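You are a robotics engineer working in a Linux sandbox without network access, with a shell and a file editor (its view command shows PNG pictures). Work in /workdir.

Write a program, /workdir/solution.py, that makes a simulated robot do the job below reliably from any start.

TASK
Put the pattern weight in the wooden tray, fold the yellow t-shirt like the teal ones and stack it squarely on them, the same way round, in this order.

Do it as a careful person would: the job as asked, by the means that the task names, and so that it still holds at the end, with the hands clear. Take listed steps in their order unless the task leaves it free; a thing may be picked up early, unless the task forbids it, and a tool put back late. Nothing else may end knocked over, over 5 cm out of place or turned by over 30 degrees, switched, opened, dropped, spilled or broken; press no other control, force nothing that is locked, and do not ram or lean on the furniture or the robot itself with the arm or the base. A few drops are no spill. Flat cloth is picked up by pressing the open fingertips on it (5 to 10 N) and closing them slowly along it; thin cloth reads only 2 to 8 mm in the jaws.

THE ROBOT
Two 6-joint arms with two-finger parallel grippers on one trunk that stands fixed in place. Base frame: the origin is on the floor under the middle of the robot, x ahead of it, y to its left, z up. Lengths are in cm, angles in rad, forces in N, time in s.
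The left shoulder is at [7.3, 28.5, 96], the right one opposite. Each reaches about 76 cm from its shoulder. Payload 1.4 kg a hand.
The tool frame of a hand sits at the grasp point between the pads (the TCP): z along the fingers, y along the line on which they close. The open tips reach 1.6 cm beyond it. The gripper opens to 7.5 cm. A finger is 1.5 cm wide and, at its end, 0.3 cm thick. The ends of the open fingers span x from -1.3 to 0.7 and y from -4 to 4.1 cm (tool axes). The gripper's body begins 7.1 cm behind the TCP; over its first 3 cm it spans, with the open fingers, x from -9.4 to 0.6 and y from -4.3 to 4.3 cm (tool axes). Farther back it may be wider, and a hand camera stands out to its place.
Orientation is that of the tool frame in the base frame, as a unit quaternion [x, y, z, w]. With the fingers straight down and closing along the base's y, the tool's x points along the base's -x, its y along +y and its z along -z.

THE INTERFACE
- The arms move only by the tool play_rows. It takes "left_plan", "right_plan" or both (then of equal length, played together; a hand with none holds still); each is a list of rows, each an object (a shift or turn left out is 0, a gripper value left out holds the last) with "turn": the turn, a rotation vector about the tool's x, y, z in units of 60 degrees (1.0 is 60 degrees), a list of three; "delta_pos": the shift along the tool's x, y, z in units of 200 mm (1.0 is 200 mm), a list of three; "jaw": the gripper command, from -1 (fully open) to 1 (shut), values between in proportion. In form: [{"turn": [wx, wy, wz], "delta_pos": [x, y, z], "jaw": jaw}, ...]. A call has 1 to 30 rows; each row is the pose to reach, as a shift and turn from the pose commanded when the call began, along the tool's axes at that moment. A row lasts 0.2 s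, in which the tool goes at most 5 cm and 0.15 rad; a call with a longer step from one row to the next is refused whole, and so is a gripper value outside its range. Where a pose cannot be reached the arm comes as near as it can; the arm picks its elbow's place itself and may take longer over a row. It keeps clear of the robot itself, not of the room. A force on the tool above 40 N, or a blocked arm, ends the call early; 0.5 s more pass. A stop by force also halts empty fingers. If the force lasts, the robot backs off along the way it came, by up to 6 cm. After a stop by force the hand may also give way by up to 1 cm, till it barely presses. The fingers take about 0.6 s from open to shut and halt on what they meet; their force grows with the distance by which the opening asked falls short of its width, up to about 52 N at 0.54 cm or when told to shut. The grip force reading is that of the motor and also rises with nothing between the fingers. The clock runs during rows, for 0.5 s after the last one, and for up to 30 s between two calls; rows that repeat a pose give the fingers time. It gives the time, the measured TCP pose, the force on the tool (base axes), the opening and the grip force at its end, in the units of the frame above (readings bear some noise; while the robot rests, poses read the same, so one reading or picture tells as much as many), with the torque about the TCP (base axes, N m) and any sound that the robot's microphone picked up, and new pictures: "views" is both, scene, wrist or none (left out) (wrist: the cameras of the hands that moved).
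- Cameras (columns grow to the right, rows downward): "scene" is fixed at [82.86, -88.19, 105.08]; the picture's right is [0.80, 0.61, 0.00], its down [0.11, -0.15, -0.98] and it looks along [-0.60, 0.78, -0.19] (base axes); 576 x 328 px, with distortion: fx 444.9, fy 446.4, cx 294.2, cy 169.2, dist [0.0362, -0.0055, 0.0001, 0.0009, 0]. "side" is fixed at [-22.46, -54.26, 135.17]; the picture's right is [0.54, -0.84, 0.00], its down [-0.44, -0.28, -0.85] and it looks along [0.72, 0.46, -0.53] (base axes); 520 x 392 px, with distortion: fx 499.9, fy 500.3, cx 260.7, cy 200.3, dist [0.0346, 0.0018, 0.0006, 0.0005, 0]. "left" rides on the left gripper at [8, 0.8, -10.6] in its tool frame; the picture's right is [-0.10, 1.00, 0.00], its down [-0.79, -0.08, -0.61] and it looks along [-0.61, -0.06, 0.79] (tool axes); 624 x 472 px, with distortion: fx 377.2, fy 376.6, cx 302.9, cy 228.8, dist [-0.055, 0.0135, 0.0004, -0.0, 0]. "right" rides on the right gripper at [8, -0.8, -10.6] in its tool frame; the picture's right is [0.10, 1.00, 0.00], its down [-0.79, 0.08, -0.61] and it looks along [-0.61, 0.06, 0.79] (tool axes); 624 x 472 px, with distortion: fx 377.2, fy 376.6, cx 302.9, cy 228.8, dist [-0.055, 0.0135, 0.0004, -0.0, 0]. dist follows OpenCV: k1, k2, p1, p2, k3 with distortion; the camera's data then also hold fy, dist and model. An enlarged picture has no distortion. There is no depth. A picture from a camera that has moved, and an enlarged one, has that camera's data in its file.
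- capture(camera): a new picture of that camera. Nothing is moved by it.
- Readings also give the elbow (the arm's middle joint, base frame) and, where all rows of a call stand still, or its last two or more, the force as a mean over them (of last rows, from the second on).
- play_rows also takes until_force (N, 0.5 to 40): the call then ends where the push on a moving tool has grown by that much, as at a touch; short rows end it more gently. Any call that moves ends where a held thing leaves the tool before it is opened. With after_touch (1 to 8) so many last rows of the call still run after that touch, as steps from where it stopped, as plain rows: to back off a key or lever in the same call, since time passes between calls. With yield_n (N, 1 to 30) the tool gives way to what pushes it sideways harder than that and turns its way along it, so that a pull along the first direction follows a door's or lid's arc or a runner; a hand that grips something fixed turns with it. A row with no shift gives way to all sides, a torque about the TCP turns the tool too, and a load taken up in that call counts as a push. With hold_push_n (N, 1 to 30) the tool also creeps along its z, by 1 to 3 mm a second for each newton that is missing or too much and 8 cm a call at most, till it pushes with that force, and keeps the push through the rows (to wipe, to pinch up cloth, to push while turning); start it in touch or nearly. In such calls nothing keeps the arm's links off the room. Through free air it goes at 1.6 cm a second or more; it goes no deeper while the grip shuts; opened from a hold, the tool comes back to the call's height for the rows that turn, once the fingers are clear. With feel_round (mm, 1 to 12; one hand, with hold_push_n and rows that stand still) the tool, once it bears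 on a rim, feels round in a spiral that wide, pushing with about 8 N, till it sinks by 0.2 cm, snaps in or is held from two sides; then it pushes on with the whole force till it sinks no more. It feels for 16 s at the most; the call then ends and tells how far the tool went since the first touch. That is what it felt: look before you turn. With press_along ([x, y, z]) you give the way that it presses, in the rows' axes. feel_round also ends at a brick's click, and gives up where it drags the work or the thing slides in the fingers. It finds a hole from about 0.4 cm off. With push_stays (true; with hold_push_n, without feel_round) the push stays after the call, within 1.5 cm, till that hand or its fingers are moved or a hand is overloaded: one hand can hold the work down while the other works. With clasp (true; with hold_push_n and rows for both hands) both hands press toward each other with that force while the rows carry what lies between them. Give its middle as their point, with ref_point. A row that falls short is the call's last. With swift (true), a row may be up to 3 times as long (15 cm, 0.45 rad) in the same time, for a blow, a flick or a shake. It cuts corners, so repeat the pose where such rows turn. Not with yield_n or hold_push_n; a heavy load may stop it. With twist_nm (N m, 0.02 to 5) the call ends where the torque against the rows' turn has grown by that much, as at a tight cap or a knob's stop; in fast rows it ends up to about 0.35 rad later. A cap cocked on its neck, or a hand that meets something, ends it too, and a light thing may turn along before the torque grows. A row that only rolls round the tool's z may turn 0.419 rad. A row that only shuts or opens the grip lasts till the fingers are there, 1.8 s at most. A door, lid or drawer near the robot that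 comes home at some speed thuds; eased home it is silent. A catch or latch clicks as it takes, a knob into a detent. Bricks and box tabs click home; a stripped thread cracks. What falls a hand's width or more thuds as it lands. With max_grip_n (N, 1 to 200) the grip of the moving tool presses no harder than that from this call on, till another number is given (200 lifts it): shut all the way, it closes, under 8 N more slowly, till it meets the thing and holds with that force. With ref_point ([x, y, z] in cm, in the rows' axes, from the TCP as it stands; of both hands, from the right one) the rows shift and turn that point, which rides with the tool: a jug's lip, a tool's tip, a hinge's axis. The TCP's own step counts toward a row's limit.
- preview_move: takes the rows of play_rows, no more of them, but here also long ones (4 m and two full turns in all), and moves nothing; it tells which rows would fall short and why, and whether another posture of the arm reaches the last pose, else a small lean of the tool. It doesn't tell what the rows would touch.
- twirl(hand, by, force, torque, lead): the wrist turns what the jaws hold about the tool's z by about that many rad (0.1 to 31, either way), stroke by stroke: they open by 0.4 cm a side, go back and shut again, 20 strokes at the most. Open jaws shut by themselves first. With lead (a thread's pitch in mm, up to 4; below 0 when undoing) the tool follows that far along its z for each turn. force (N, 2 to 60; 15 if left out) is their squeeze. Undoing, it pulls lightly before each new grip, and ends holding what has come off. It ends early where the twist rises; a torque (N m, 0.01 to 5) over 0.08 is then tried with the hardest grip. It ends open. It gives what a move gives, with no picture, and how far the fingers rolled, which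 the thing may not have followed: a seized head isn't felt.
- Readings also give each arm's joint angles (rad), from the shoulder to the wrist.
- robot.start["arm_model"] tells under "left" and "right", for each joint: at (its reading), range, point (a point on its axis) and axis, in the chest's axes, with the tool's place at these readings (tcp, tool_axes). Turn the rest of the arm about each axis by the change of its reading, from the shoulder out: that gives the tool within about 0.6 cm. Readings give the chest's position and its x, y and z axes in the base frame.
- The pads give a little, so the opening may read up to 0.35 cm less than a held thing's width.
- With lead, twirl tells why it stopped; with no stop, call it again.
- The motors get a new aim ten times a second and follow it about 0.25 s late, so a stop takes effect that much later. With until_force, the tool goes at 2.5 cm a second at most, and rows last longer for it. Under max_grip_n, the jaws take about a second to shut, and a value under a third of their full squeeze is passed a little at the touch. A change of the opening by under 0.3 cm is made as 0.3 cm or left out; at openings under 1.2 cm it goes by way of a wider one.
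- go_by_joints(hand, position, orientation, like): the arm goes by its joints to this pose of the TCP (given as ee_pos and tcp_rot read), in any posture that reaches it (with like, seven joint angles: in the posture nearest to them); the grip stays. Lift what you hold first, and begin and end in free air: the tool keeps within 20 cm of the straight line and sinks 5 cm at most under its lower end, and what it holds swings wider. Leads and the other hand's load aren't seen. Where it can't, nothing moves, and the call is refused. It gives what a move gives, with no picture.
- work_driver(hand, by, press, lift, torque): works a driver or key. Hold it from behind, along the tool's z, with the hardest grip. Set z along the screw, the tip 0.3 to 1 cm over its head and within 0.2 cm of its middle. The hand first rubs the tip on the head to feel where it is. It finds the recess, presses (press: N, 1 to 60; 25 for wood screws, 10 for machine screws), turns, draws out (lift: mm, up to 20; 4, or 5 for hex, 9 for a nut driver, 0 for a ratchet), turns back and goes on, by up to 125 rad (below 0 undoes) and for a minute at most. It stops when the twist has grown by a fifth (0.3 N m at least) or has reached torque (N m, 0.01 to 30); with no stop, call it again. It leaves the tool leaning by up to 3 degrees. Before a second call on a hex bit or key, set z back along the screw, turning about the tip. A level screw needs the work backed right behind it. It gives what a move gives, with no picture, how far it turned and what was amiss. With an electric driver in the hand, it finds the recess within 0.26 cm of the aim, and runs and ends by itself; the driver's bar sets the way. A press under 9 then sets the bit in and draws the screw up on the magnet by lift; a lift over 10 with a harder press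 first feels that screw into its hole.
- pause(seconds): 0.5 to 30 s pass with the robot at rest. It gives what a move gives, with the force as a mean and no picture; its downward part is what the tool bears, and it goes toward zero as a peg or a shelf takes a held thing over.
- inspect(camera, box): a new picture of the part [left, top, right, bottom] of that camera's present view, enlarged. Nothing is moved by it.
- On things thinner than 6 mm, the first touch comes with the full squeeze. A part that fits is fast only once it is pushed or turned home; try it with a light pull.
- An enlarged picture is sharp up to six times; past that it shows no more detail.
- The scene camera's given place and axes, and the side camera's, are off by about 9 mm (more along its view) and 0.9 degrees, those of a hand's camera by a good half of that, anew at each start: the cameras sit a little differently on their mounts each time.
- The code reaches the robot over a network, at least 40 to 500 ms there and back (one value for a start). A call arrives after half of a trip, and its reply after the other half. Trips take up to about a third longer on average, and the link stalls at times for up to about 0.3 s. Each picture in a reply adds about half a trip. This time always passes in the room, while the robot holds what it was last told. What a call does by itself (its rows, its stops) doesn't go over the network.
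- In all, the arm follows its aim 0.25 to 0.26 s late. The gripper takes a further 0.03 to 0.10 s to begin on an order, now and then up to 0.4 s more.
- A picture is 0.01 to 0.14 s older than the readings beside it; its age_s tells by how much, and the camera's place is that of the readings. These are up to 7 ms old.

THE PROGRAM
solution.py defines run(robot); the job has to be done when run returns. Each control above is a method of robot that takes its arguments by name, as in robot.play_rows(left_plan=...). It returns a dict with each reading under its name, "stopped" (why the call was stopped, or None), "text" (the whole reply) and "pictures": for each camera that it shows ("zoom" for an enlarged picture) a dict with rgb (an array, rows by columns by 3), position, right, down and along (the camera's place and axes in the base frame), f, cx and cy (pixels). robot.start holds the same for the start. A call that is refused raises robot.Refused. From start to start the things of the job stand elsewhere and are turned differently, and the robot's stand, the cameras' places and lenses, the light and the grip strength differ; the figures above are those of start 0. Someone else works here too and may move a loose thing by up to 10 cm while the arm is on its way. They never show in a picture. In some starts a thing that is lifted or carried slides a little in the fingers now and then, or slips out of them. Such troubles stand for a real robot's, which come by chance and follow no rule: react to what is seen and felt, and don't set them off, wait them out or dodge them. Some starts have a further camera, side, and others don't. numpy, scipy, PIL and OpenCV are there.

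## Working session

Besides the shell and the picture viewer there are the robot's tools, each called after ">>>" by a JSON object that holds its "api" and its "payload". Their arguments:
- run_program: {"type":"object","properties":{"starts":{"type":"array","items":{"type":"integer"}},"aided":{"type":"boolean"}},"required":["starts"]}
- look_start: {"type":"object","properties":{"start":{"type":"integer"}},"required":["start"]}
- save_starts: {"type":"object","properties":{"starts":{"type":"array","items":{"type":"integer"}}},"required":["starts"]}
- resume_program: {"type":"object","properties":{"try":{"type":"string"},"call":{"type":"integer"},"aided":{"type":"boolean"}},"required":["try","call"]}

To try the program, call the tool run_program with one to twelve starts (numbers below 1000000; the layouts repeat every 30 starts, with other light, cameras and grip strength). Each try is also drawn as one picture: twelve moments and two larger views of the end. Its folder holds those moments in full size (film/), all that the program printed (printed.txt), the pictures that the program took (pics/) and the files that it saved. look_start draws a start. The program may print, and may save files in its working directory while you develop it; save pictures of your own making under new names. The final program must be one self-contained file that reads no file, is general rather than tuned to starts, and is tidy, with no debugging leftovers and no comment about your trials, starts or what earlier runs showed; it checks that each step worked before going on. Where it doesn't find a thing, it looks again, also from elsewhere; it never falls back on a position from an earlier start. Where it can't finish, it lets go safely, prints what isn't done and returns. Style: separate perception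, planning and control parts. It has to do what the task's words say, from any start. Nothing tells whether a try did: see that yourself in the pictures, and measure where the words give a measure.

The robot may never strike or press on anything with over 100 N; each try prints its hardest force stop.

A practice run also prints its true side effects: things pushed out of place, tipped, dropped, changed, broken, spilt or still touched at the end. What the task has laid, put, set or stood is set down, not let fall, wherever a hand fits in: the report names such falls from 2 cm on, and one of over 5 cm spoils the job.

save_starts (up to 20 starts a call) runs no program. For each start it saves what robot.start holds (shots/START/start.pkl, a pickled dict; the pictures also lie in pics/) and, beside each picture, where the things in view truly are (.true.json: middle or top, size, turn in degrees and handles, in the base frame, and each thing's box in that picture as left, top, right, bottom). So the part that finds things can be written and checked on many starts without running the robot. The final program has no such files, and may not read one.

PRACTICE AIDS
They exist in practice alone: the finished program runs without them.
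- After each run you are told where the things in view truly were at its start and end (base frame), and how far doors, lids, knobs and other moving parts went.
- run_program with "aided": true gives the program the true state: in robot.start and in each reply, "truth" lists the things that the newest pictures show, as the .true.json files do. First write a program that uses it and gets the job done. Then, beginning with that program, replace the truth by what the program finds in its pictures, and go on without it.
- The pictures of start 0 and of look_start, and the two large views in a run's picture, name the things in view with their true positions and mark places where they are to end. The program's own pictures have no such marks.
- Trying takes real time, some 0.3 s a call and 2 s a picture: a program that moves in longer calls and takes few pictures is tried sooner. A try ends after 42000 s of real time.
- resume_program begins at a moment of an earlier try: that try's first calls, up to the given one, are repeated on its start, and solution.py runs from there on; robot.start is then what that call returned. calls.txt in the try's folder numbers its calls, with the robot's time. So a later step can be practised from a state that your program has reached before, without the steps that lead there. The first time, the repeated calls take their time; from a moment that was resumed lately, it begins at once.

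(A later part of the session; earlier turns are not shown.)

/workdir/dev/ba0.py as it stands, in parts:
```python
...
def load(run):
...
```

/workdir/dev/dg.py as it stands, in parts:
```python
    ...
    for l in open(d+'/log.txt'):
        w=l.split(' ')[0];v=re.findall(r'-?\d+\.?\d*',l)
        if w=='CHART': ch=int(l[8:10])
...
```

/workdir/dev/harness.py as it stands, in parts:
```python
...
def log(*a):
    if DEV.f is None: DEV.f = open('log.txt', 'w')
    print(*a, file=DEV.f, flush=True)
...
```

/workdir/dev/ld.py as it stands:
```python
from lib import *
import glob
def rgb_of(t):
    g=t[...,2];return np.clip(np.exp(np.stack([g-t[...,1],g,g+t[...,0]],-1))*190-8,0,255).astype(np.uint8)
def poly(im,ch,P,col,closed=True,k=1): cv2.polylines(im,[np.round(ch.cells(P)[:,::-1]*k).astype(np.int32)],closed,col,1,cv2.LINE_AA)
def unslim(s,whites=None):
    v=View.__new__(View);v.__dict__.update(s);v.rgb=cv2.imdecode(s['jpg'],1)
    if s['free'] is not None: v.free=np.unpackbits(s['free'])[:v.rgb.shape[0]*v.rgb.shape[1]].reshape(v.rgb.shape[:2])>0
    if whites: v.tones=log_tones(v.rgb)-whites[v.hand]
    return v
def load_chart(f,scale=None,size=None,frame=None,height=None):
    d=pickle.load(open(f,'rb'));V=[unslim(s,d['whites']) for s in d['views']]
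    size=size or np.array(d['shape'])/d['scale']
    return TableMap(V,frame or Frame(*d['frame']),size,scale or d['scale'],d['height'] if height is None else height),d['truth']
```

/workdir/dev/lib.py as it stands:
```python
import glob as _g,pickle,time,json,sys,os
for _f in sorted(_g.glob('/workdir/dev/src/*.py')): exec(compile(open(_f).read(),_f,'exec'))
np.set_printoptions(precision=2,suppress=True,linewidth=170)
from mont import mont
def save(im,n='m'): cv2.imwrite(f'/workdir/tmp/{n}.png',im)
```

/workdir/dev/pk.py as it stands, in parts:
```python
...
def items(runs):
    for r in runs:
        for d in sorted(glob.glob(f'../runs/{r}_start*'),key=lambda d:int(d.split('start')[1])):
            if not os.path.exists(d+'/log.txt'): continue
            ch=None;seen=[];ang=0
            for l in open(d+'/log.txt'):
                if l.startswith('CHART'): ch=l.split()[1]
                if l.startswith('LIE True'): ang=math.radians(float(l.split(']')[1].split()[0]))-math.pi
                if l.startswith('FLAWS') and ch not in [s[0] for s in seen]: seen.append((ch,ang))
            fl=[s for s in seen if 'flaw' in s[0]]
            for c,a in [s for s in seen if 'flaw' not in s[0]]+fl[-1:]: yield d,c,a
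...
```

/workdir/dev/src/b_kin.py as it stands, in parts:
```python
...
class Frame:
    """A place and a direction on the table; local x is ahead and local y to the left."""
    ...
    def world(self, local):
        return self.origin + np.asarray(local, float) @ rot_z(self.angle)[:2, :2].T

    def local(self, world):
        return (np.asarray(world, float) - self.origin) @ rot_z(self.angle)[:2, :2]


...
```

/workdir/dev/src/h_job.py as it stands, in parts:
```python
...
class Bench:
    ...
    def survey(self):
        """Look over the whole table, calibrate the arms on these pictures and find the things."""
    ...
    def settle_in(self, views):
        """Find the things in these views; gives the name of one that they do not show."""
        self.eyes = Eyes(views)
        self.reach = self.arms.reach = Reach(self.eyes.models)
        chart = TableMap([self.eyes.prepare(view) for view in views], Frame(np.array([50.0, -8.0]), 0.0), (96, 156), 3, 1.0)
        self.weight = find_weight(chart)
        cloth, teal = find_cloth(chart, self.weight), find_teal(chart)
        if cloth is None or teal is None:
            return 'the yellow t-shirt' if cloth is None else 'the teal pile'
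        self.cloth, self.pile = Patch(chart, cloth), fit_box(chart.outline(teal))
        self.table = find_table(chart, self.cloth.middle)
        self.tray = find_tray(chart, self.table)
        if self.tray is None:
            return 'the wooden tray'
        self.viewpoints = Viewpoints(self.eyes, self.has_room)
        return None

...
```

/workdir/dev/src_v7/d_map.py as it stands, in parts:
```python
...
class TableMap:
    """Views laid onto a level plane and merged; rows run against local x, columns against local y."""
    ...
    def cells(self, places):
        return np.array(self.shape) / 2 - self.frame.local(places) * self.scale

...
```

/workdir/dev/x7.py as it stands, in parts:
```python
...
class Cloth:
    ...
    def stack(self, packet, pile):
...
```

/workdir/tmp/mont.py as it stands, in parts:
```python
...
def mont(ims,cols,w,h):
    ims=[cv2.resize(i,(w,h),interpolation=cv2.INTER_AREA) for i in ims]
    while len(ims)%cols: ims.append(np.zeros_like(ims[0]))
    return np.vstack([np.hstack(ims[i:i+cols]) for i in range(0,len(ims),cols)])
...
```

View /workdir/tmp/m.png

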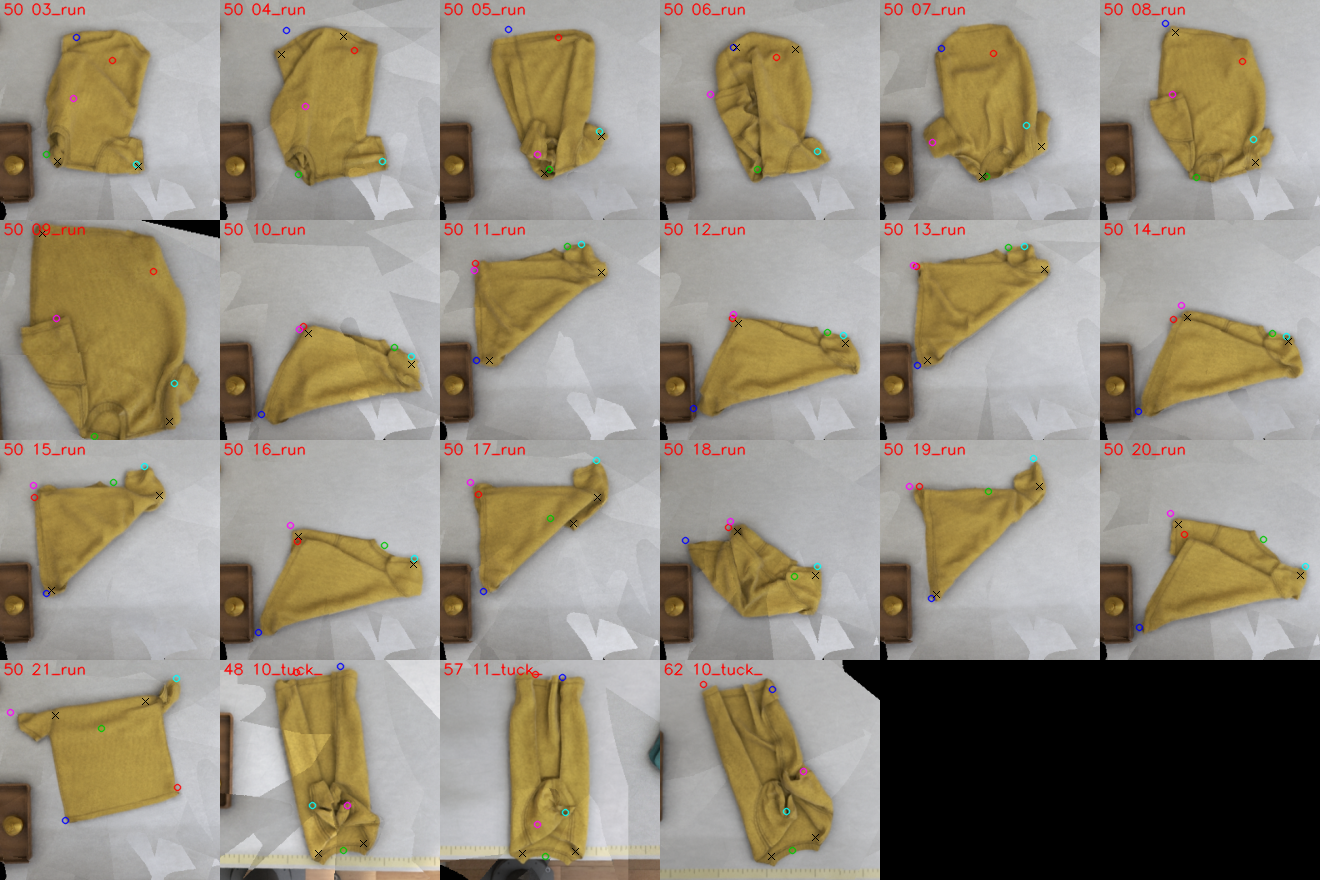

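```bash
cd /workdir/dev; cat > t29.py <<'E'
# pinch statistics
import re,glob,sys,numpy as np,collections
rows=[]
for run in sys.argv[1:]:
  for d in sorted(glob.glob(f'../runs/{run}_start*')):
    try: L=open(d+'/log.txt').read().split('\n')
    except: continue
    step='spr';i=0;ang={}
    P=lambda l:{h:(np.array(p.split(),float),np.array(f.split(),float),float(w)) for h,p,f,w in re.findall(r'\|([lr]) \[([^\]]*)\] e\[[^\]]*\] F\[([^\]]*)\] w([\d.]+)',l)}
    for i,l in enumerate(L):
        w=l.split(' ')[0]
        step={'LOOK':'spr','TURN':'turn','PROFILE':'roll','PACKET':'carry'}.get(w,step)
        if w=='PINCH':
            n=0;ang={h:np.array(a.split(','),float) for h,a in re.findall(r"'([lr])': \(array\(\[[^\]]*\]\), array\(\[([^\]]*)\]",l)}
        if 'pinch/follow' in l and 'pinch/follow' in L[i-1]:
            a,b=P(L[i-1]),P(l);n+=1
            for h in b:
                last=None
                for m in L[i+1:i+14]:
                    if 'release' in m or 'BLOCKED' in m: break
                    if h in P(m): last=P(m)[h][2]
                rows.append((step,h,n,b[h][2],-1 if last is None else last,a[h][0][2],a[h][1][2],b[h][1][2],*ang.get(h,(0,0,0))[1:],d[8:]))
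for step in('spr','turn','roll','carry'):
    for h in 'lr':
        R=np.array([r[2:10] for r in rows if r[0]==step and r[1]==h])
        if not len(R): continue
        f=R[R[:,0]==1];s=''
        for lo,hi in((0.06,0.13),(0.13,0.2),(0.2,0.3),(0.3,3)):
            m=(R[:,1]>=lo)&(R[:,1]<hi)&(R[:,2]>=0);s+=' w<%.2f: %d/%d'%(hi,(R[m,2]<0.065).sum(),m.sum())
        print(step,h,'first miss %d/%d'%((f[:,1]<0.065).sum(),len(f)),'later %d/%d'%((R[R[:,0]>1,1]<0.065).sum(),(R[:,0]>1).sum()),'lost',s)
R=np.array([r[2:10] for r in rows]);R=R[R[:,0]==1]
for name,c,bins in(('z',3,(-2,-0.5,-0.2,0.1,0.4,0.8,9)),('F',4,(-9,3,5,7,10,40)),('F2',5,(-9,1,3,5,7,40)),('tilt',6,(-50,5,20,30,40,90)),('lean',7,(-50,-6,-2.5,2.5,6,50))):
    print(name,*['<%g: %d+%d/%d'%(hi,(R[m,1]<0.065).sum(),((R[m,1]>=0.065)&(R[m,1]<0.13)).sum(),m.sum()) for lo,hi in zip(bins,bins[1:]) for m in[(R[:,c]>=lo)&(R[:,c]<hi)]])
E
python3 t29.py 034 035 036 037 039
```

```text
spr l first miss 11/610 later 15/34 lost  w<0.13: 1/1 w<0.20: 0/12 w<0.30: 0/121 w<3.00: 0/468
spr r first miss 6/606 later 15/33 lost  w<0.13: 0/2 w<0.20: 1/9 w<0.30: 0/111 w<3.00: 0/476
turn l first miss 2/56 later 0/2 lost  w<0.13: 0/0 w<0.20: 1/4 w<0.30: 0/33 w<3.00: 0/19
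turn r first miss 2/74 later 3/5 lost  w<0.13: 0/2 w<0.20: 0/5 w<0.30: 0/34 w<3.00: 1/33
roll l first miss 14/64 later 22/31 lost  w<0.13: 2/3 w<0.20: 3/9 w<0.30: 0/33 w<3.00: 0/13
roll r first miss 0/64 later 5/20 lost  w<0.13: 0/0 w<0.20: 1/2 w<0.30: 0/27 w<3.00: 0/24
carry l first miss 0/37 later 6/9 lost  w<0.13: 0/0 w<0.20: 0/0 w<0.30: 0/1 w<3.00: 0/33
carry r first miss 4/37 later 10/12 lost  w<0.13: 0/0 w<0.20: 0/2 w<0.30: 0/2 w<3.00: 0/31
z <-0.5: 1+0/24 <-0.2: 1+1/201 <0.1: 10+1/497 <0.4: 11+3/450 <0.8: 7+0/264 <9: 9+2/112
F <3: 6+0/59 <5: 4+2/312 <7: 9+0/462 <10: 11+2/442 <40: 9+3/273
F2 <1: 6+0/16 <3: 4+1/202 <5: 8+3/551 <7: 9+1/438 <40: 12+2/341
tilt <5: 9+1/444 <20: 3+0/336 <30: 13+4/334 <40: 8+2/392 <90: 6+0/42
lean <-6: 2+0/3 <-2.5: 1+0/8 <2.5: 33+7/1524 <6: 2+0/9 <50: 1+0/4
```

```bash
cd /workdir/dev; cat > t30.py <<'E'
from ld import *
import re
ims=[];lab=[];good=0
for run in sys.argv[1:]:
  for d in sorted(glob.glob(f'../runs/{run}_start*')):
    try: L=open(d+'/log.txt').read().split('\n')
    except: continue
    P=lambda l:{h:(np.array(p.split(),float),np.array(f.split(),float),float(w)) for h,p,f,w in re.findall(r'\|([lr]) \[([^\]]*)\] e\[[^\]]*\] F\[([^\]]*)\] w([\d.]+)',l)}
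    for i,l in enumerate(L):
        if l.startswith('CHART'): name=l.split()[1]
        if l.startswith('PROFILE'):
            ks=[k for k in range(i,min(i+8,len(L))) if 'pinch/follow' in L[k]]
            if len(ks)<2: continue
            a,b=P(L[ks[0]]),P(L[ks[1]])
            if b['l'][2]>0.13:
                good+=1
                if good%7: continue
            if not os.path.exists(f'{d}/{name}.png'): continue
            D=pickle.load(open(f'{d}/{name}.pkl','rb'));im=cv2.imread(f'{d}/{name}.png');ch=TableMap.__new__(TableMap);ch.frame,ch.shape,ch.scale=Frame(*D['frame']),D['shape'],D['scale']
            k=9/ch.scale;im=cv2.resize(im,None,fx=k,fy=k,interpolation=cv2.INTER_CUBIC);im=cv2.copyMakeBorder(im,0,120,0,120,cv2.BORDER_CONSTANT)
            px=lambda p:np.round(ch.cells(p[:2])[::-1]*k).astype(int)
            for h in 'lr':
                cv2.drawMarker(im,px(a[h][0]).tolist(),(0,0,0),cv2.MARKER_TILTED_CROSS,7,1);cv2.circle(im,px(b[h][0]).tolist(),2,(0,0,255),1)
            t=D['truth'].get('yellow t-shirt',{})
            if 'neck' in t: cv2.circle(im,px(np.array(t['neck'])).tolist(),3,(0,200,0),1)
            c=px((a['l'][0]+a['r'][0])/2);ims.append(im[max(c[1]-110,0):c[1]+50,c[0]-108:c[0]+108]);lab.append('%s %.2f %.2f'%(d[9:].replace('_start','/'),b['l'][2],b['r'][2]))
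o=np.argsort([l.split()[1] for l in lab],kind='stable')
cv2.imwrite('/workdir/tmp/m.png',mont([ims[i] for i in o],6,216,160,[lab[i] for i in o]))
E
python3 t30.py 034 035 036 037 039
```

```text
(no output)
```

View /workdir/tmp/m.png

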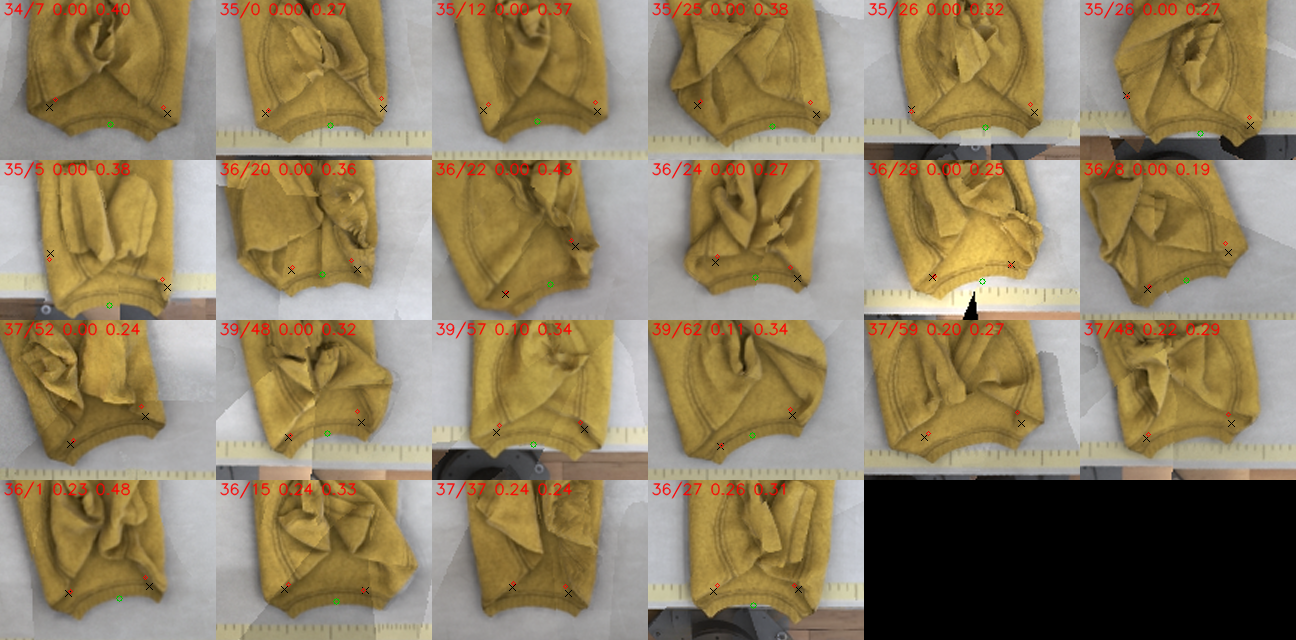

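```bash
cd /workdir/dev; cat > t31.py <<'E'
import re,glob,sys,numpy as np,math
np.set_printoptions(precision=1,suppress=True,linewidth=200)
R=[]
for run in sys.argv[1:]:
  for d in sorted(glob.glob(f'../runs/{run}_start*')):
    try: L=open(d+'/log.txt').read().split('\n')
    except: continue
    P=lambda l:{h:(np.array(p.split(),float),np.array(f.split(),float),float(w),np.array(e.split(),float)) for h,p,e,f,w in re.findall(r'\|([lr]) \[([^\]]*)\] e\[([^\]]*)\] F\[([^\]]*)\] w([\d.]+)',l)}
    for i,l in enumerate(L):
        if l.startswith('PROFILE'):
            ks=[k for k in range(i,min(i+8,len(L))) if 'pinch/follow' in L[k]]
            if len(ks)<2: continue
            ang={h:np.array(a.split(','),float) for h,a in re.findall(r"'([lr])': \(array\(\[[^\]]*\]\), array\(\[([^\]]*)\]",L[i+1])}
            a,b=P(L[ks[0]]),P(L[ks[1]]);p=a['l'][0][:2]-(6,30)
            seq=[P(L[k])['l'][2] for k in range(i,min(i+24,len(L))) if 'pinch/follow' in L[k] and 'pinch/follow' in L[k-1]][:5]
            R.append((b['l'][2],d[9:].replace('_start','/'),'r%d'%np.hypot(*p),'yaw%d'%(ang['l'][0]-math.degrees(math.atan2(p[1],p[0]))),'t%d'%ang['l'][1],'z',a['l'][0][2],b['l'][0][2],'F',a['l'][1],b['l'][1],'d',(b['l'][0]-a['l'][0])[:2],'apart %.1f'%np.linalg.norm(a['l'][0]-a['r'][0]),seq[1:] if b['l'][2]<0.06 else ''))
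R.sort(key=lambda r:r[0])
for r in R[:17]+R[17::4]: print(*r)
E
python3 t31.py 034 035 036 037 039
```

```text
Traceback (most recent call last):
  File "/workdir/dev/t31.py", line 15, in <module>
    seq=[P(L[k])['l'][2] for k in range(i,min(i+24,len(L))) if 'pinch/follow' in L[k] and 'pinch/follow' in L[k-1]][:5]
         ~~~~~~~^^^^^
KeyError: 'l'
```

```bash
cd /workdir/dev; sed -i "s/seq=\[P(L\[k\])\['l'\]\[2\]/seq=[P(L[k]).get('l',(0,0,-1))[2]/" t31.py; python3 t31.py 034 035 036 037 039
```

```text
0.0 34/7 r30 yaw-42 t21 z 0.0 0.1 F [-3.  2. 15.] [-2.  2. 10.] d [ 0.9 -0.6] apart 13.1 [0.23]
0.0 35/0 r47 yaw-26 t22 z 0.1 0.2 F [1. 0. 6.] [-1.  2.  6.] d [ 0.3 -0.3] apart 13.0 [0.48]
0.0 35/12 r41 yaw-27 t23 z 0.3 0.3 F [-2.  2.  8.] [-1.  2.  6.] d [ 0.6 -0.5] apart 12.7 [0.19]
0.0 35/25 r38 yaw-24 t22 z 0.0 0.1 F [-2.  1.  9.] [-1.  0.  6.] d [ 0.5 -0.3] apart 13.2 [0.06, 0.0, 0.24]
0.0 35/26 r37 yaw-42 t29 z -0.2 -0.2 F [-1.  3. 12.] [0. 1. 9.] d [-0.3  0. ] apart 13.6 [0.0, 0.02, 0.0, 0.0]
0.0 35/26 r36 yaw-51 t37 z -0.2 -0.1 F [-3.  6. 15.] [1. 3. 7.] d [-0.1 -0.1] apart 14.2 []
0.0 35/5 r42 yaw-47 t20 z -0.1 -0.1 F [-2.  2.  5.] [-3.  2.  8.] d [-0.6  0.1] apart 13.5 [0.13]
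0.0 36/20 r40 yaw-23 t42 z 0.2 0.3 F [-3.  3.  7.] [2. 0. 4.] d [ 0.4 -0.1] apart 7.3 [0.0, 0.42, -1]
0.0 36/22 r48 yaw-3 t29 z 0.2 0.3 F [-1.  1.  6.] [0. 2. 4.] d [ 0.3 -0.1] apart 9.4 [0.0, 0.05, 0.0, 0.24]
0.0 36/24 r36 yaw-42 t41 z 0.2 0.3 F [-2.  3.  9.] [ 1. -1.  5.] d [ 0.7 -0.2] apart 9.3 [0.0, 0.0, 0.0, 0.0]
0.0 36/28 r50 yaw-20 t29 z 0.2 0.3 F [-2.  2.  5.] [0. 0. 5.] d [ 0.1 -0.2] apart 8.8 [0.29]
0.0 36/8 r49 yaw-4 t21 z 0.6 0.7 F [-1.  3.  8.] [1. 1. 7.] d [ 0.4 -0.2] apart 10.0 [0.05, 0.0, 0.0, 0.0]
0.0 37/52 r47 yaw-7 t30 z 0.7 0.7 F [-2.  3.  9.] [-2.  2.  7.] d [ 0.4 -0.3] apart 8.8 [0.08]
0.0 39/48 r48 yaw-22 t30 z 0.3 0.4 F [-1.  2.  6.] [-1.  2.  5.] d [ 0.3 -0.3] apart 8.3 [0.0, 0.0, 0.0, 0.0]
0.1 39/57 r38 yaw-48 t28 z 0.1 0.2 F [-2.  2.  8.] [-2.  0.  5.] d [ 0.7 -0.3] apart 9.7 
0.11 39/62 r47 yaw-9 t29 z -0.0 0.0 F [-1.  0.  4.] [-1.  2.  4.] d [ 0.1 -0.1] apart 8.8 
0.14 35/18 r49 yaw-23 t20 z 0.2 0.2 F [0. 1. 4.] [0. 1. 4.] d [ 0.3 -0.2] apart 12.6 
0.15 36/29 r49 yaw-17 t28 z 0.4 0.5 F [-1.  2.  7.] [1. 0. 4.] d [ 0.3 -0.3] apart 9.7 
0.18 37/50 r49 yaw-5 t26 z 0.3 0.4 F [-1.  2.  6.] [-2.  2.  6.] d [ 0.3 -0.1] apart 10.0 
0.2 37/37 r32 yaw-37 t28 z 0.4 0.5 F [-2.  4. 15.] [ 0.  6. 10.] d [ 0.8 -0.3] apart 8.8 
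0.21 39/61 r41 yaw-26 t42 z 0.3 0.3 F [-2.  3.  6.] [ 1. -1.  4.] d [ 0.3 -0.2] apart 9.1 
0.23 36/1 r46 yaw-19 t30 z 0.2 0.3 F [0. 1. 7.] [0. 1. 4.] d [ 0.2 -0.3] apart 9.0 
0.24 36/15 r38 yaw-38 t17 z 0.2 0.3 F [-1.  2.  9.] [0. 0. 6.] d [ 0.6 -0.5] apart 9.0 
0.26 36/22 r48 yaw-2 t27 z 0.3 0.4 F [-1. -1.  6.] [-1.  0.  4.] d [ 0.6 -0.2] apart 10.4 
0.27 36/10 r34 yaw-40 t41 z 0.6 0.7 F [-4.  4. 11.] [ 2. -2.  5.] d [ 0.6 -0.3] apart 9.2 
0.28 36/28 r50 yaw-19 t27 z 0.2 0.3 F [-1.  1.  5.] [0. 1. 4.] d [ 0.3 -0.4] apart 9.7 
0.3 36/8 r50 yaw-3 t32 z 0.6 0.8 F [-2.  5. 10.] [-2.  5.  7.] d [ 0.5 -0.3] apart 9.0 
0.35 36/10 r33 yaw-43 t34 z 0.5 0.6 F [-2.  2. 12.] [1. 1. 7.] d [ 0.6 -0.3] apart 10.1 
0.4 37/48 r47 yaw-21 t27 z 0.1 0.1 F [-2.  2.  6.] [-1.  2.  5.] d [ 0.4 -0.3] apart 9.8 
```

```bash
cd /workdir/dev; python3 mh.py 039 260 5 36:11,14 48:19,22 57:25 62:18,21 63:11,14 61:16,18
```

```text
(no output)
```

View /workdir/tmp/m.png

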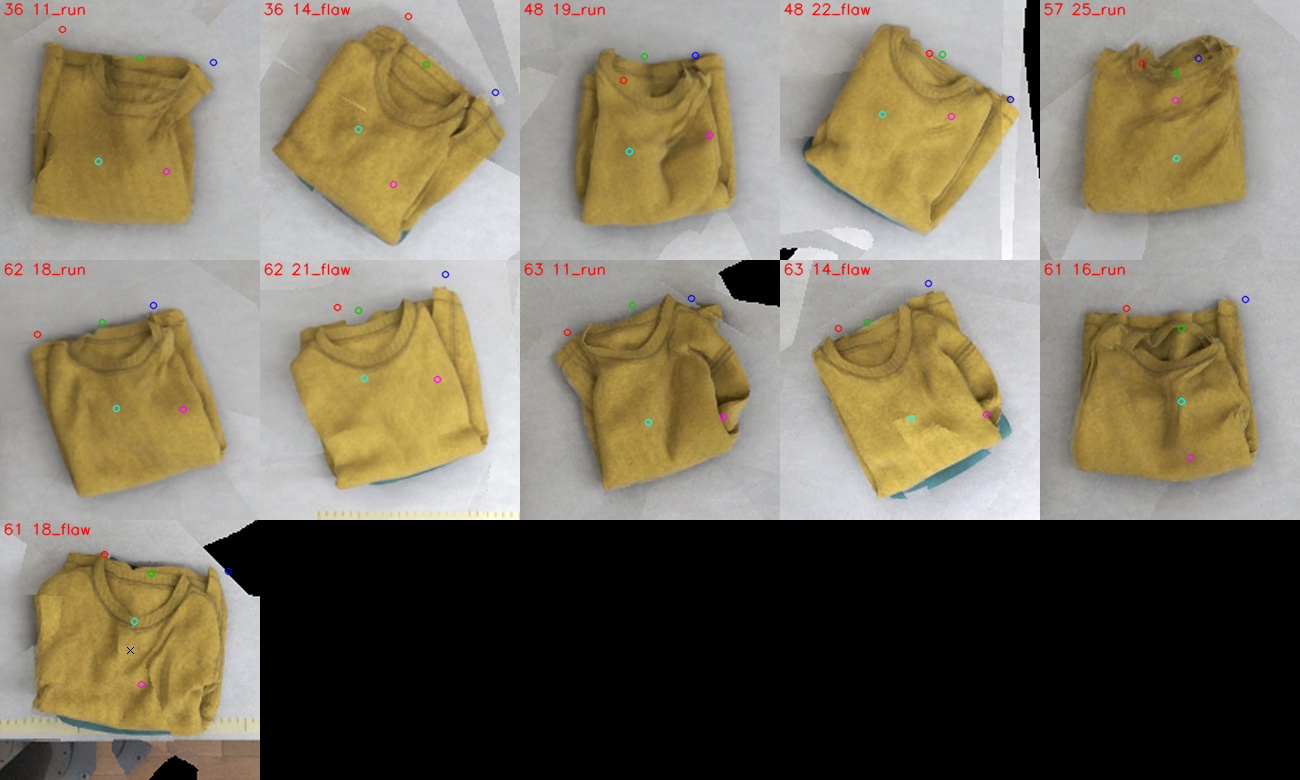

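```bash
cd /workdir/dev; cat ld.py; cat > t32.py <<'E'
# first strips after both side folds, drawn in the lie frame
from ld import *
import re
ims=[];lab=[];T={}
for run in sys.argv[2:]:
  for d in sorted(glob.glob(f'../runs/{run}_start*')):
    try: L=open(d+'/log.txt').read().split('\n')
    except: continue
    F=None
    for i,l in enumerate(L):
        if l.startswith('LIE True'):
            v=[float(x) for x in re.findall(r'-?\d+\.?\d*',l)];F=Frame(np.array(v[:2]),math.radians(v[2]));tips=v[-4:]
        if l.startswith('CHART') and F is not None:
            name=l.split()[1];f,F=F,None
            if 'tuck' not in name or not os.path.exists(f'{d}/{name}.png'): continue
            D=pickle.load(open(f'{d}/{name}.pkl','rb'));im=cv2.imread(f'{d}/{name}.png');ch=TableMap.__new__(TableMap);ch.frame,ch.shape,ch.scale=Frame(*D['frame']),D['shape'],D['scale']
            k=5;G=np.stack(np.meshgrid(np.arange(-3,41,1/k),np.arange(-14,14,1/k),indexing='ij'),-1)
            c=ch.cells(f.world(G)).astype(np.float32);o=cv2.remap(im,c[...,1],c[...,0],cv2.INTER_LINEAR)
            m=ndimage.binary_opening((o[...,0]<0.6*o[...,1])&(o[...,1]>0.72*o[...,2]),iterations=2)
            e=[]
            for x in(2,8,14,20,26,31,34):
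                j=np.flatnonzero(m[int((x+3)*k)]);e.append((14-j.min()/k,j.max()/k-14) if len(j) else (0,0))
            T.setdefault(run,[]).append(e)
            for y in(-9,0,9): o[::3,int((y+14)*k)]=(0,0,255)
            ims.append(o);lab.append(d[9:].replace('_start','/'))
for r in T: print(r,len(T[r]),'\n L',np.median(T[r],0)[:,0],np.std(T[r],0)[:,0],'\n R',np.median(T[r],0)[:,1],np.std(T[r],0)[:,1])
n=int(sys.argv[1]);cv2.imwrite('/workdir/tmp/m.png',mont(ims[-n:],10,140,220,lab[-n:]))
E
python3 t32.py 30 035 036 037 039
```

```text
from lib import *
import glob
def rgb_of(t):
    g=t[...,2];return np.clip(np.exp(np.stack([g-t[...,1],g,g+t[...,0]],-1))*190-8,0,255).astype(np.uint8)
def poly(im,ch,P,col,closed=True,k=1): cv2.polylines(im,[np.round(ch.cells(P)[:,::-1]*k).astype(np.int32)],closed,col,1,cv2.LINE_AA)
def unslim(s,whites=None):
    v=View.__new__(View);v.__dict__.update(s);v.rgb=cv2.imdecode(s['jpg'],1)
    if s['free'] is not None: v.free=np.unpackbits(s['free'])[:v.rgb.shape[0]*v.rgb.shape[1]].reshape(v.rgb.shape[:2])>0
    if whites: v.tones=log_tones(v.rgb)-whites[v.hand]
    return v
def load_chart(f,scale=None,size=None,frame=None,height=None):
    d=pickle.load(open(f,'rb'));V=[unslim(s,d['whites']) for s in d['views']]
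    size=size or np.array(d['shape'])/d['scale']
    return TableMap(V,frame or Frame(*d['frame']),size,scale or d['scale'],d['height'] if height is None else height),d['truth']
035 12 
 L [8.6 8.4 8.4 7.9 7.5 7.9 7.8] [0.72 0.57 0.42 0.47 0.59 0.76 0.68] 
 R [8.9 9.  8.  7.3 7.2 7.  6.9] [3.42 1.07 0.56 0.49 0.79 0.75 0.76]
036 25 
 L [9.4 9.  8.6 8.2 8.  7.8 7.4] [1.56 1.21 0.97 0.89 0.82 0.74 0.79] 
 R [8.4 9.4 8.2 7.6 7.4 7.6 7.2] [2.31 1.57 0.93 0.79 0.81 0.98 0.99]
037 18 
 L [9.2 8.9 8.7 8.4 8.  8.3 8. ] [0.79 0.8  0.52 0.47 0.73 1.02 0.83] 
 R [9.4 9.3 8.8 8.1 8.1 7.8 7.4] [2.32 1.67 1.2  0.85 0.76 0.97 1.06]
039 10 
 L [9.3 8.9 8.3 7.9 7.6 7.9 7.8] [1.1  1.14 0.98 0.87 0.89 1.57 1.  ] 
 R [9.6 8.8 8.1 7.3 7.7 7.6 7.1] [3.72 0.63 0.45 0.59 0.81 1.11 0.8 ]
```

View /workdir/tmp/m.png

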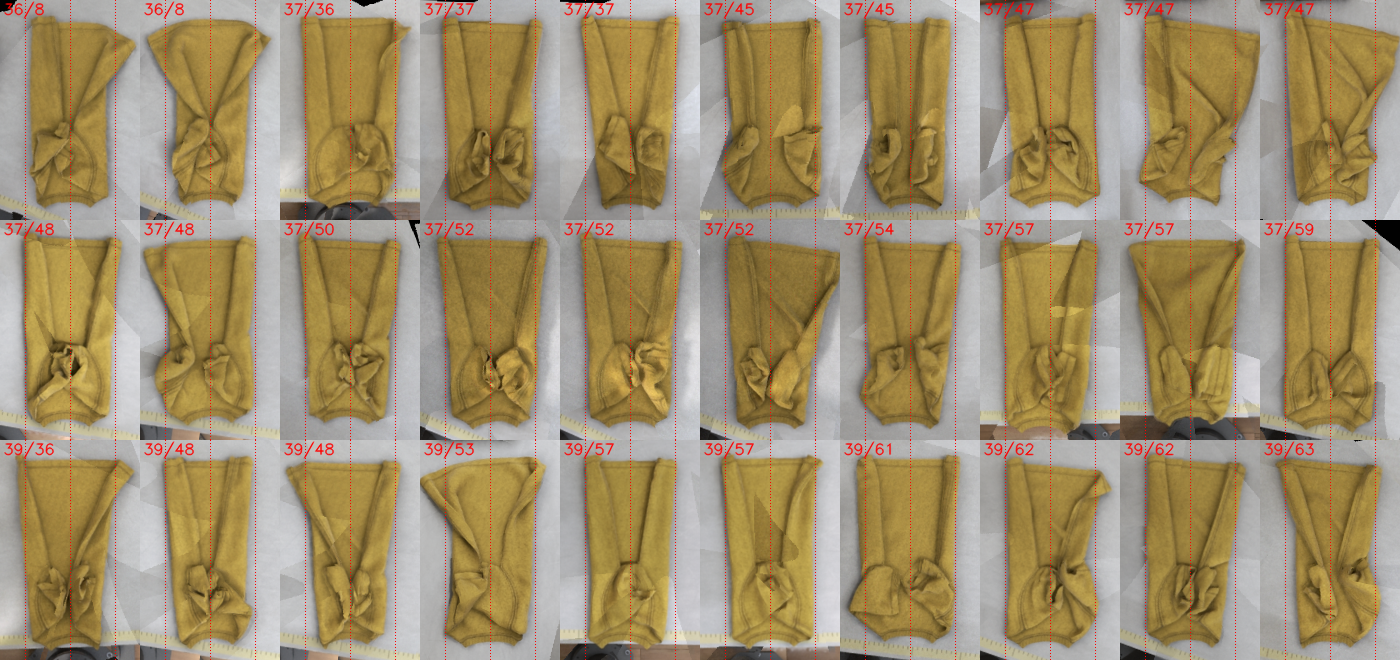

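```bash
cd /workdir/dev; cat > t33.py <<'E'
# last strip, packet and stack side by side
from ld import *
import re
ims=[];lab=[];R=[]
def warp(d,name,f,xs,k=5):
    D=pickle.load(open(f'{d}/{name}.pkl','rb'));im=cv2.imread(f'{d}/{name}.png');ch=TableMap.__new__(TableMap);ch.frame,ch.shape,ch.scale=Frame(*D['frame']),D['shape'],D['scale']
    G=np.stack(np.meshgrid(np.arange(*xs,1/k),np.arange(-14,14,1/k),indexing='ij'),-1)
    c=ch.cells(f.world(G)).astype(np.float32);o=cv2.remap(im,c[...,1],c[...,0],cv2.INTER_LINEAR)
    for y in(-9,0,9): o[::4,int((y+14)*k)]=(0,0,255)
    return o
num=lambda l:[float(x) for x in re.findall(r'-?\d+\.?\d*',l)]
for run in sys.argv[2:]:
  for d in sorted(glob.glob(f'../runs/{run}_start*')):
    try: L=open(d+'/log.txt').read().split('\n')
    except: continue
    st=0
    for i,l in enumerate(L):
        if l.startswith('LIE True'): v=num(l);F=Frame(np.array(v[:2]),math.radians(v[2]));st=0
        if l.startswith('CHART'): name=l.split()[1]
        if not os.path.exists(f'{d}/survey.png'): continue
        if l.startswith('PROFILE'): a=warp(d,name,F,(-3,40));st=1;prof=l;tips=[]
        if st==1 and ('carry/glide' in l or 'pinch/follow' in l): tips.append([F.local(np.array(p.split(),float)[:2]) for p in re.findall(r'\|[lr] \[([^\]]*)\]',l)])
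        if l.startswith('FLAWS') and st==1:
            b=warp(d,name,F,(-4,21))
            for im,T,x0 in((a,tips[-2],-3),(b,tips[-1],-4)):
                for p in T: cv2.circle(im,(int((p[1]+14)*5),int((p[0]-x0)*5)),2,(255,0,0),-1)
            ims.append(np.vstack([a,b,0*b]));lab.append(d[9:].replace('_start','/'));st=2
            p=num(prof)
            if len(p)==29: R.append([(p[3]+p[4]+p[6]+p[7])/4*0+(p[4]-p[3]+p[7]-p[6])/4,num(l)[-1]])
        if l.startswith('PACKET'): v=num(l.split('PILE')[1]);G=Frame(Frame(np.array(v[:2]),math.radians(v[2])).world((8.5,0)),math.radians(v[2]+180))
        if l.startswith('STACK') and st==2: ims[-1][-125:]=warp(d,name,G,(-4,21));st=3
R=np.array(R);print(len(R),R.mean(0),R.std(0),np.polyfit(*R.T,1))
n=int(sys.argv[1]);cv2.imwrite('/workdir/tmp/m.png',mont(ims[-n:],11,140,465,lab[-n:]))
E
python3 t33.py 22 035 036 037 039
```

```text
23 [-0.28 -0.15] [0.62 1.19] [1.17 0.17]
```

View /workdir/tmp/m.png

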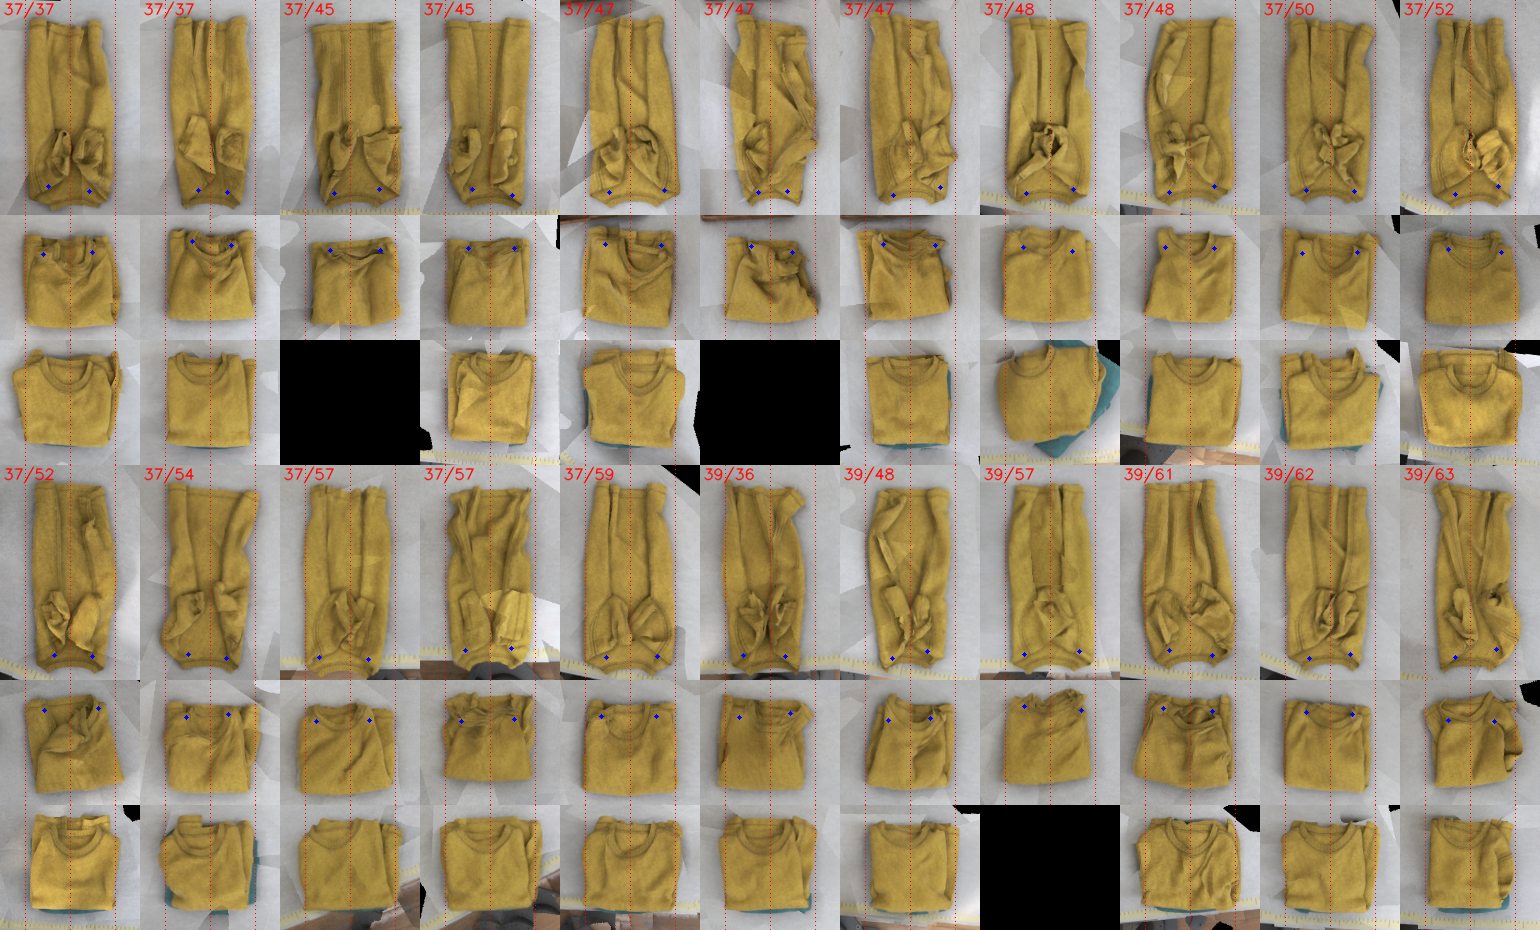

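```bash
cd /workdir/dev; sed -n '/^def is_bare/,$p' src/d_map.py | sed -n '1,200p' | grep -n "" | sed -n '/def is_bare/,+8p;/def find_table/,/def find_weight/p' | cut -d: -f2-; python3 - <<'E'
import cv2,numpy as np
cv2.imwrite('/workdir/tmp/m.png',np.hstack([cv2.imread(f'/workdir/runs/039_start{k}/survey.png') for k in (83,53)]))
E
```

```text
def is_bare(tones):
    return (np.abs(tones[..., 0]) < 0.09) & (tones[..., 1] < 0.35) & (tones[..., 2] > -1.0)


def disc(radius):
    size = 2 * int(round(radius)) + 1
    return cv2.getStructuringElement(cv2.MORPH_ELLIPSE, (size, size))


def find_table(chart, anchor):
    """The table's top as a frame on its front edge that points away from the robot."""
    bare = opened(is_bare(chart.tones), 2 * chart.scale)
    top = max(blobs(bare)[:3], key=lambda blob: chart.sample(chart.depth(blob), anchor[None])[0])
    floor = grown(opened(is_wood(chart.tones) & ~top, 1.5 * chart.scale), 2 * chart.scale)
    edge = chart.outline(top)
    edge = edge[(chart.sample(floor, edge) > 0.5) & (np.linalg.norm(edge, axis=1) < 75)]
    angles = np.radians(np.arange(-70, 70, 0.5))
    votes = [np.histogram(edge @ heading(angle), bins=np.arange(-20, 60, 0.5))[0] for angle in angles]
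    i, j = np.unravel_index(ndimage.gaussian_filter(np.array(votes, float), 1).argmax(), np.shape(votes))
    return Frame(heading(angles[i]) * (-19.75 + 0.5 * j), angles[i])


TRAY_SIZE, TRAY_FLOOR, TRAY_RIM = np.array([19.0, 12.0]), 0.5, 2.2


def find_tray(chart, table):
    """The dark reddish rectangle of the tray's size with bare table around it, or None."""
    wood = is_wood(chart.tones) & (chart.tones[..., 2] < -0.4) & (table.local(chart.places)[..., 0] > 1)
    found = []
    for blob in blobs(opened(wood, 0.8 * chart.scale)):
        around = grown(blob, 3 * chart.scale) & ~grown(blob, chart.scale)
        if 100 < chart.area(blob) < 320 and is_bare(chart.tones)[around].mean() > 0.4:
            hull = cv2.convexHull(np.argwhere(blob)[:, ::-1].astype(np.int32))
            box = fit_box(chart.outline(cv2.fillConvexPoly(np.zeros(chart.shape, np.uint8), hull, 1)))
            red, yellow, _ = np.median(chart.tones[blob], axis=0)
            if 8 < box.size[1] < 15 and 11 < box.size[0] < 22:
                found.append((0.01 * np.abs(box.size - TRAY_SIZE).sum() + yellow - 2 * red, box))
    return min(found, key=lambda option: option[0])[1] if found else None
```

View /workdir/tmp/m.png

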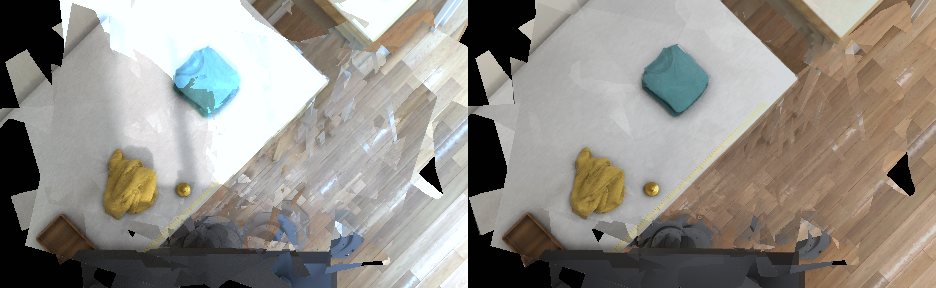

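>>> {"api": "save_starts", "payload": {"starts": [83,100,101,102,103,104,105,106,107,108,109,110,111,112,113,114,115,116,117,118]}}

```text
shots/83: start.pkl, pics/000_scene.true.json, pics/000_right.true.json, pics/000_left.true.json, pics/000_side.true.json
shots/100: start.pkl, pics/000_scene.true.json, pics/000_right.true.json, pics/000_left.true.json, pics/000_side.true.json
shots/101: start.pkl, pics/000_scene.true.json, pics/000_right.true.json, pics/000_left.true.json, pics/000_side.true.json
shots/102: start.pkl, pics/000_scene.true.json, pics/000_right.true.json, pics/000_left.true.json, pics/000_side.true.json
shots/103: start.pkl, pics/000_scene.true.json, pics/000_right.true.json, pics/000_left.true.json, pics/000_side.true.json
shots/104: start.pkl, pics/000_scene.true.json, pics/000_right.true.json, pics/000_left.true.json, pics/000_side.true.json
shots/105: start.pkl, pics/000_scene.true.json, pics/000_right.true.json, pics/000_left.true.json, pics/000_side.true.json
shots/106: start.pkl, pics/000_scene.true.json, pics/000_right.true.json, pics/000_left.true.json, pics/000_side.true.json
shots/107: start.pkl, pics/000_scene.true.json, pics/000_right.true.json, pics/000_left.true.json, pics/000_side.true.json
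shots/108: start.pkl, pics/000_scene.true.json, pics/000_right.true.json, pics/000_left.true.json, pics/000_side.true.json
shots/109: start.pkl, pics/000_scene.true.json, pics/000_right.true.json, pics/000_left.true.json, pics/000_side.true.json
shots/110: start.pkl, pics/000_scene.true.json, pics/000_right.true.json, pics/000_left.true.json, pics/000_side.true.json
shots/111: start.pkl, pics/000_scene.true.json, pics/000_right.true.json, pics/000_left.true.json, pics/000_side.true.json
shots/112: start.pkl, pics/000_scene.true.json, pics/000_right.true.json, pics/000_left.true.json, pics/000_side.true.json
shots/113: start.pkl, pics/000_scene.true.json, pics/000_right.true.json, pics/000_left.true.json, pics/000_side.true.json
shots/114: start.pkl, pics/000_scene.true.json, pics/000_right.true.json, pics/000_left.true.json, pics/000_side.true.json
shots/115: start.pkl, pics/000_scene.true.json, pics/000_right.true.json, pics/000_left.true.json, pics/000_side.true.json
shots/116: start.pkl, pics/000_scene.true.json, pics/000_right.true.json, pics/000_left.true.json, pics/000_side.true.json
shots/117: start.pkl, pics/000_scene.true.json, pics/000_right.true.json, pics/000_left.true.json, pics/000_side.true.json
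shots/118: start.pkl, pics/000_scene.true.json, pics/000_right.true.json, pics/000_left.true.json, pics/000_side.true.json
```

>>> {"api": "save_starts", "payload": {"starts": [119,120,121,122,123,124,125,126,127,128,129,130,131,132,133,134,135,136,137,138]}}

```text
shots/119: start.pkl, pics/000_scene.true.json, pics/000_right.true.json, pics/000_left.true.json, pics/000_side.true.json
shots/120: start.pkl, pics/000_scene.true.json, pics/000_right.true.json, pics/000_left.true.json, pics/000_side.true.json
shots/121: start.pkl, pics/000_scene.true.json, pics/000_right.true.json, pics/000_left.true.json, pics/000_side.true.json
shots/122: start.pkl, pics/000_scene.true.json, pics/000_right.true.json, pics/000_left.true.json, pics/000_side.true.json
shots/123: start.pkl, pics/000_scene.true.json, pics/000_right.true.json, pics/000_left.true.json, pics/000_side.true.json
shots/124: start.pkl, pics/000_scene.true.json, pics/000_right.true.json, pics/000_left.true.json, pics/000_side.true.json
shots/125: start.pkl, pics/000_scene.true.json, pics/000_right.true.json, pics/000_left.true.json, pics/000_side.true.json
shots/126: start.pkl, pics/000_scene.true.json, pics/000_right.true.json, pics/000_left.true.json, pics/000_side.true.json
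shots/127: start.pkl, pics/000_scene.true.json, pics/000_right.true.json, pics/000_left.true.json, pics/000_side.true.json
shots/128: start.pkl, pics/000_scene.true.json, pics/000_right.true.json, pics/000_left.true.json, pics/000_side.true.json
shots/129: start.pkl, pics/000_scene.true.json, pics/000_right.true.json, pics/000_left.true.json, pics/000_side.true.json
shots/130: start.pkl, pics/000_scene.true.json, pics/000_right.true.json, pics/000_left.true.json, pics/000_side.true.json
shots/131: start.pkl, pics/000_scene.true.json, pics/000_right.true.json, pics/000_left.true.json, pics/000_side.true.json
shots/132: start.pkl, pics/000_scene.true.json, pics/000_right.true.json, pics/000_left.true.json, pics/000_side.true.json
shots/133: start.pkl, pics/000_scene.true.json, pics/000_right.true.json, pics/000_left.true.json, pics/000_side.true.json
shots/134: start.pkl, pics/000_scene.true.json, pics/000_right.true.json, pics/000_left.true.json, pics/000_side.true.json
shots/135: start.pkl, pics/000_scene.true.json, pics/000_right.true.json, pics/000_left.true.json, pics/000_side.true.json
shots/136: start.pkl, pics/000_scene.true.json, pics/000_right.true.json, pics/000_left.true.json, pics/000_side.true.json
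shots/137: start.pkl, pics/000_scene.true.json, pics/000_right.true.json, pics/000_left.true.json, pics/000_side.true.json
shots/138: start.pkl, pics/000_scene.true.json, pics/000_right.true.json, pics/000_left.true.json, pics/000_side.true.json
```

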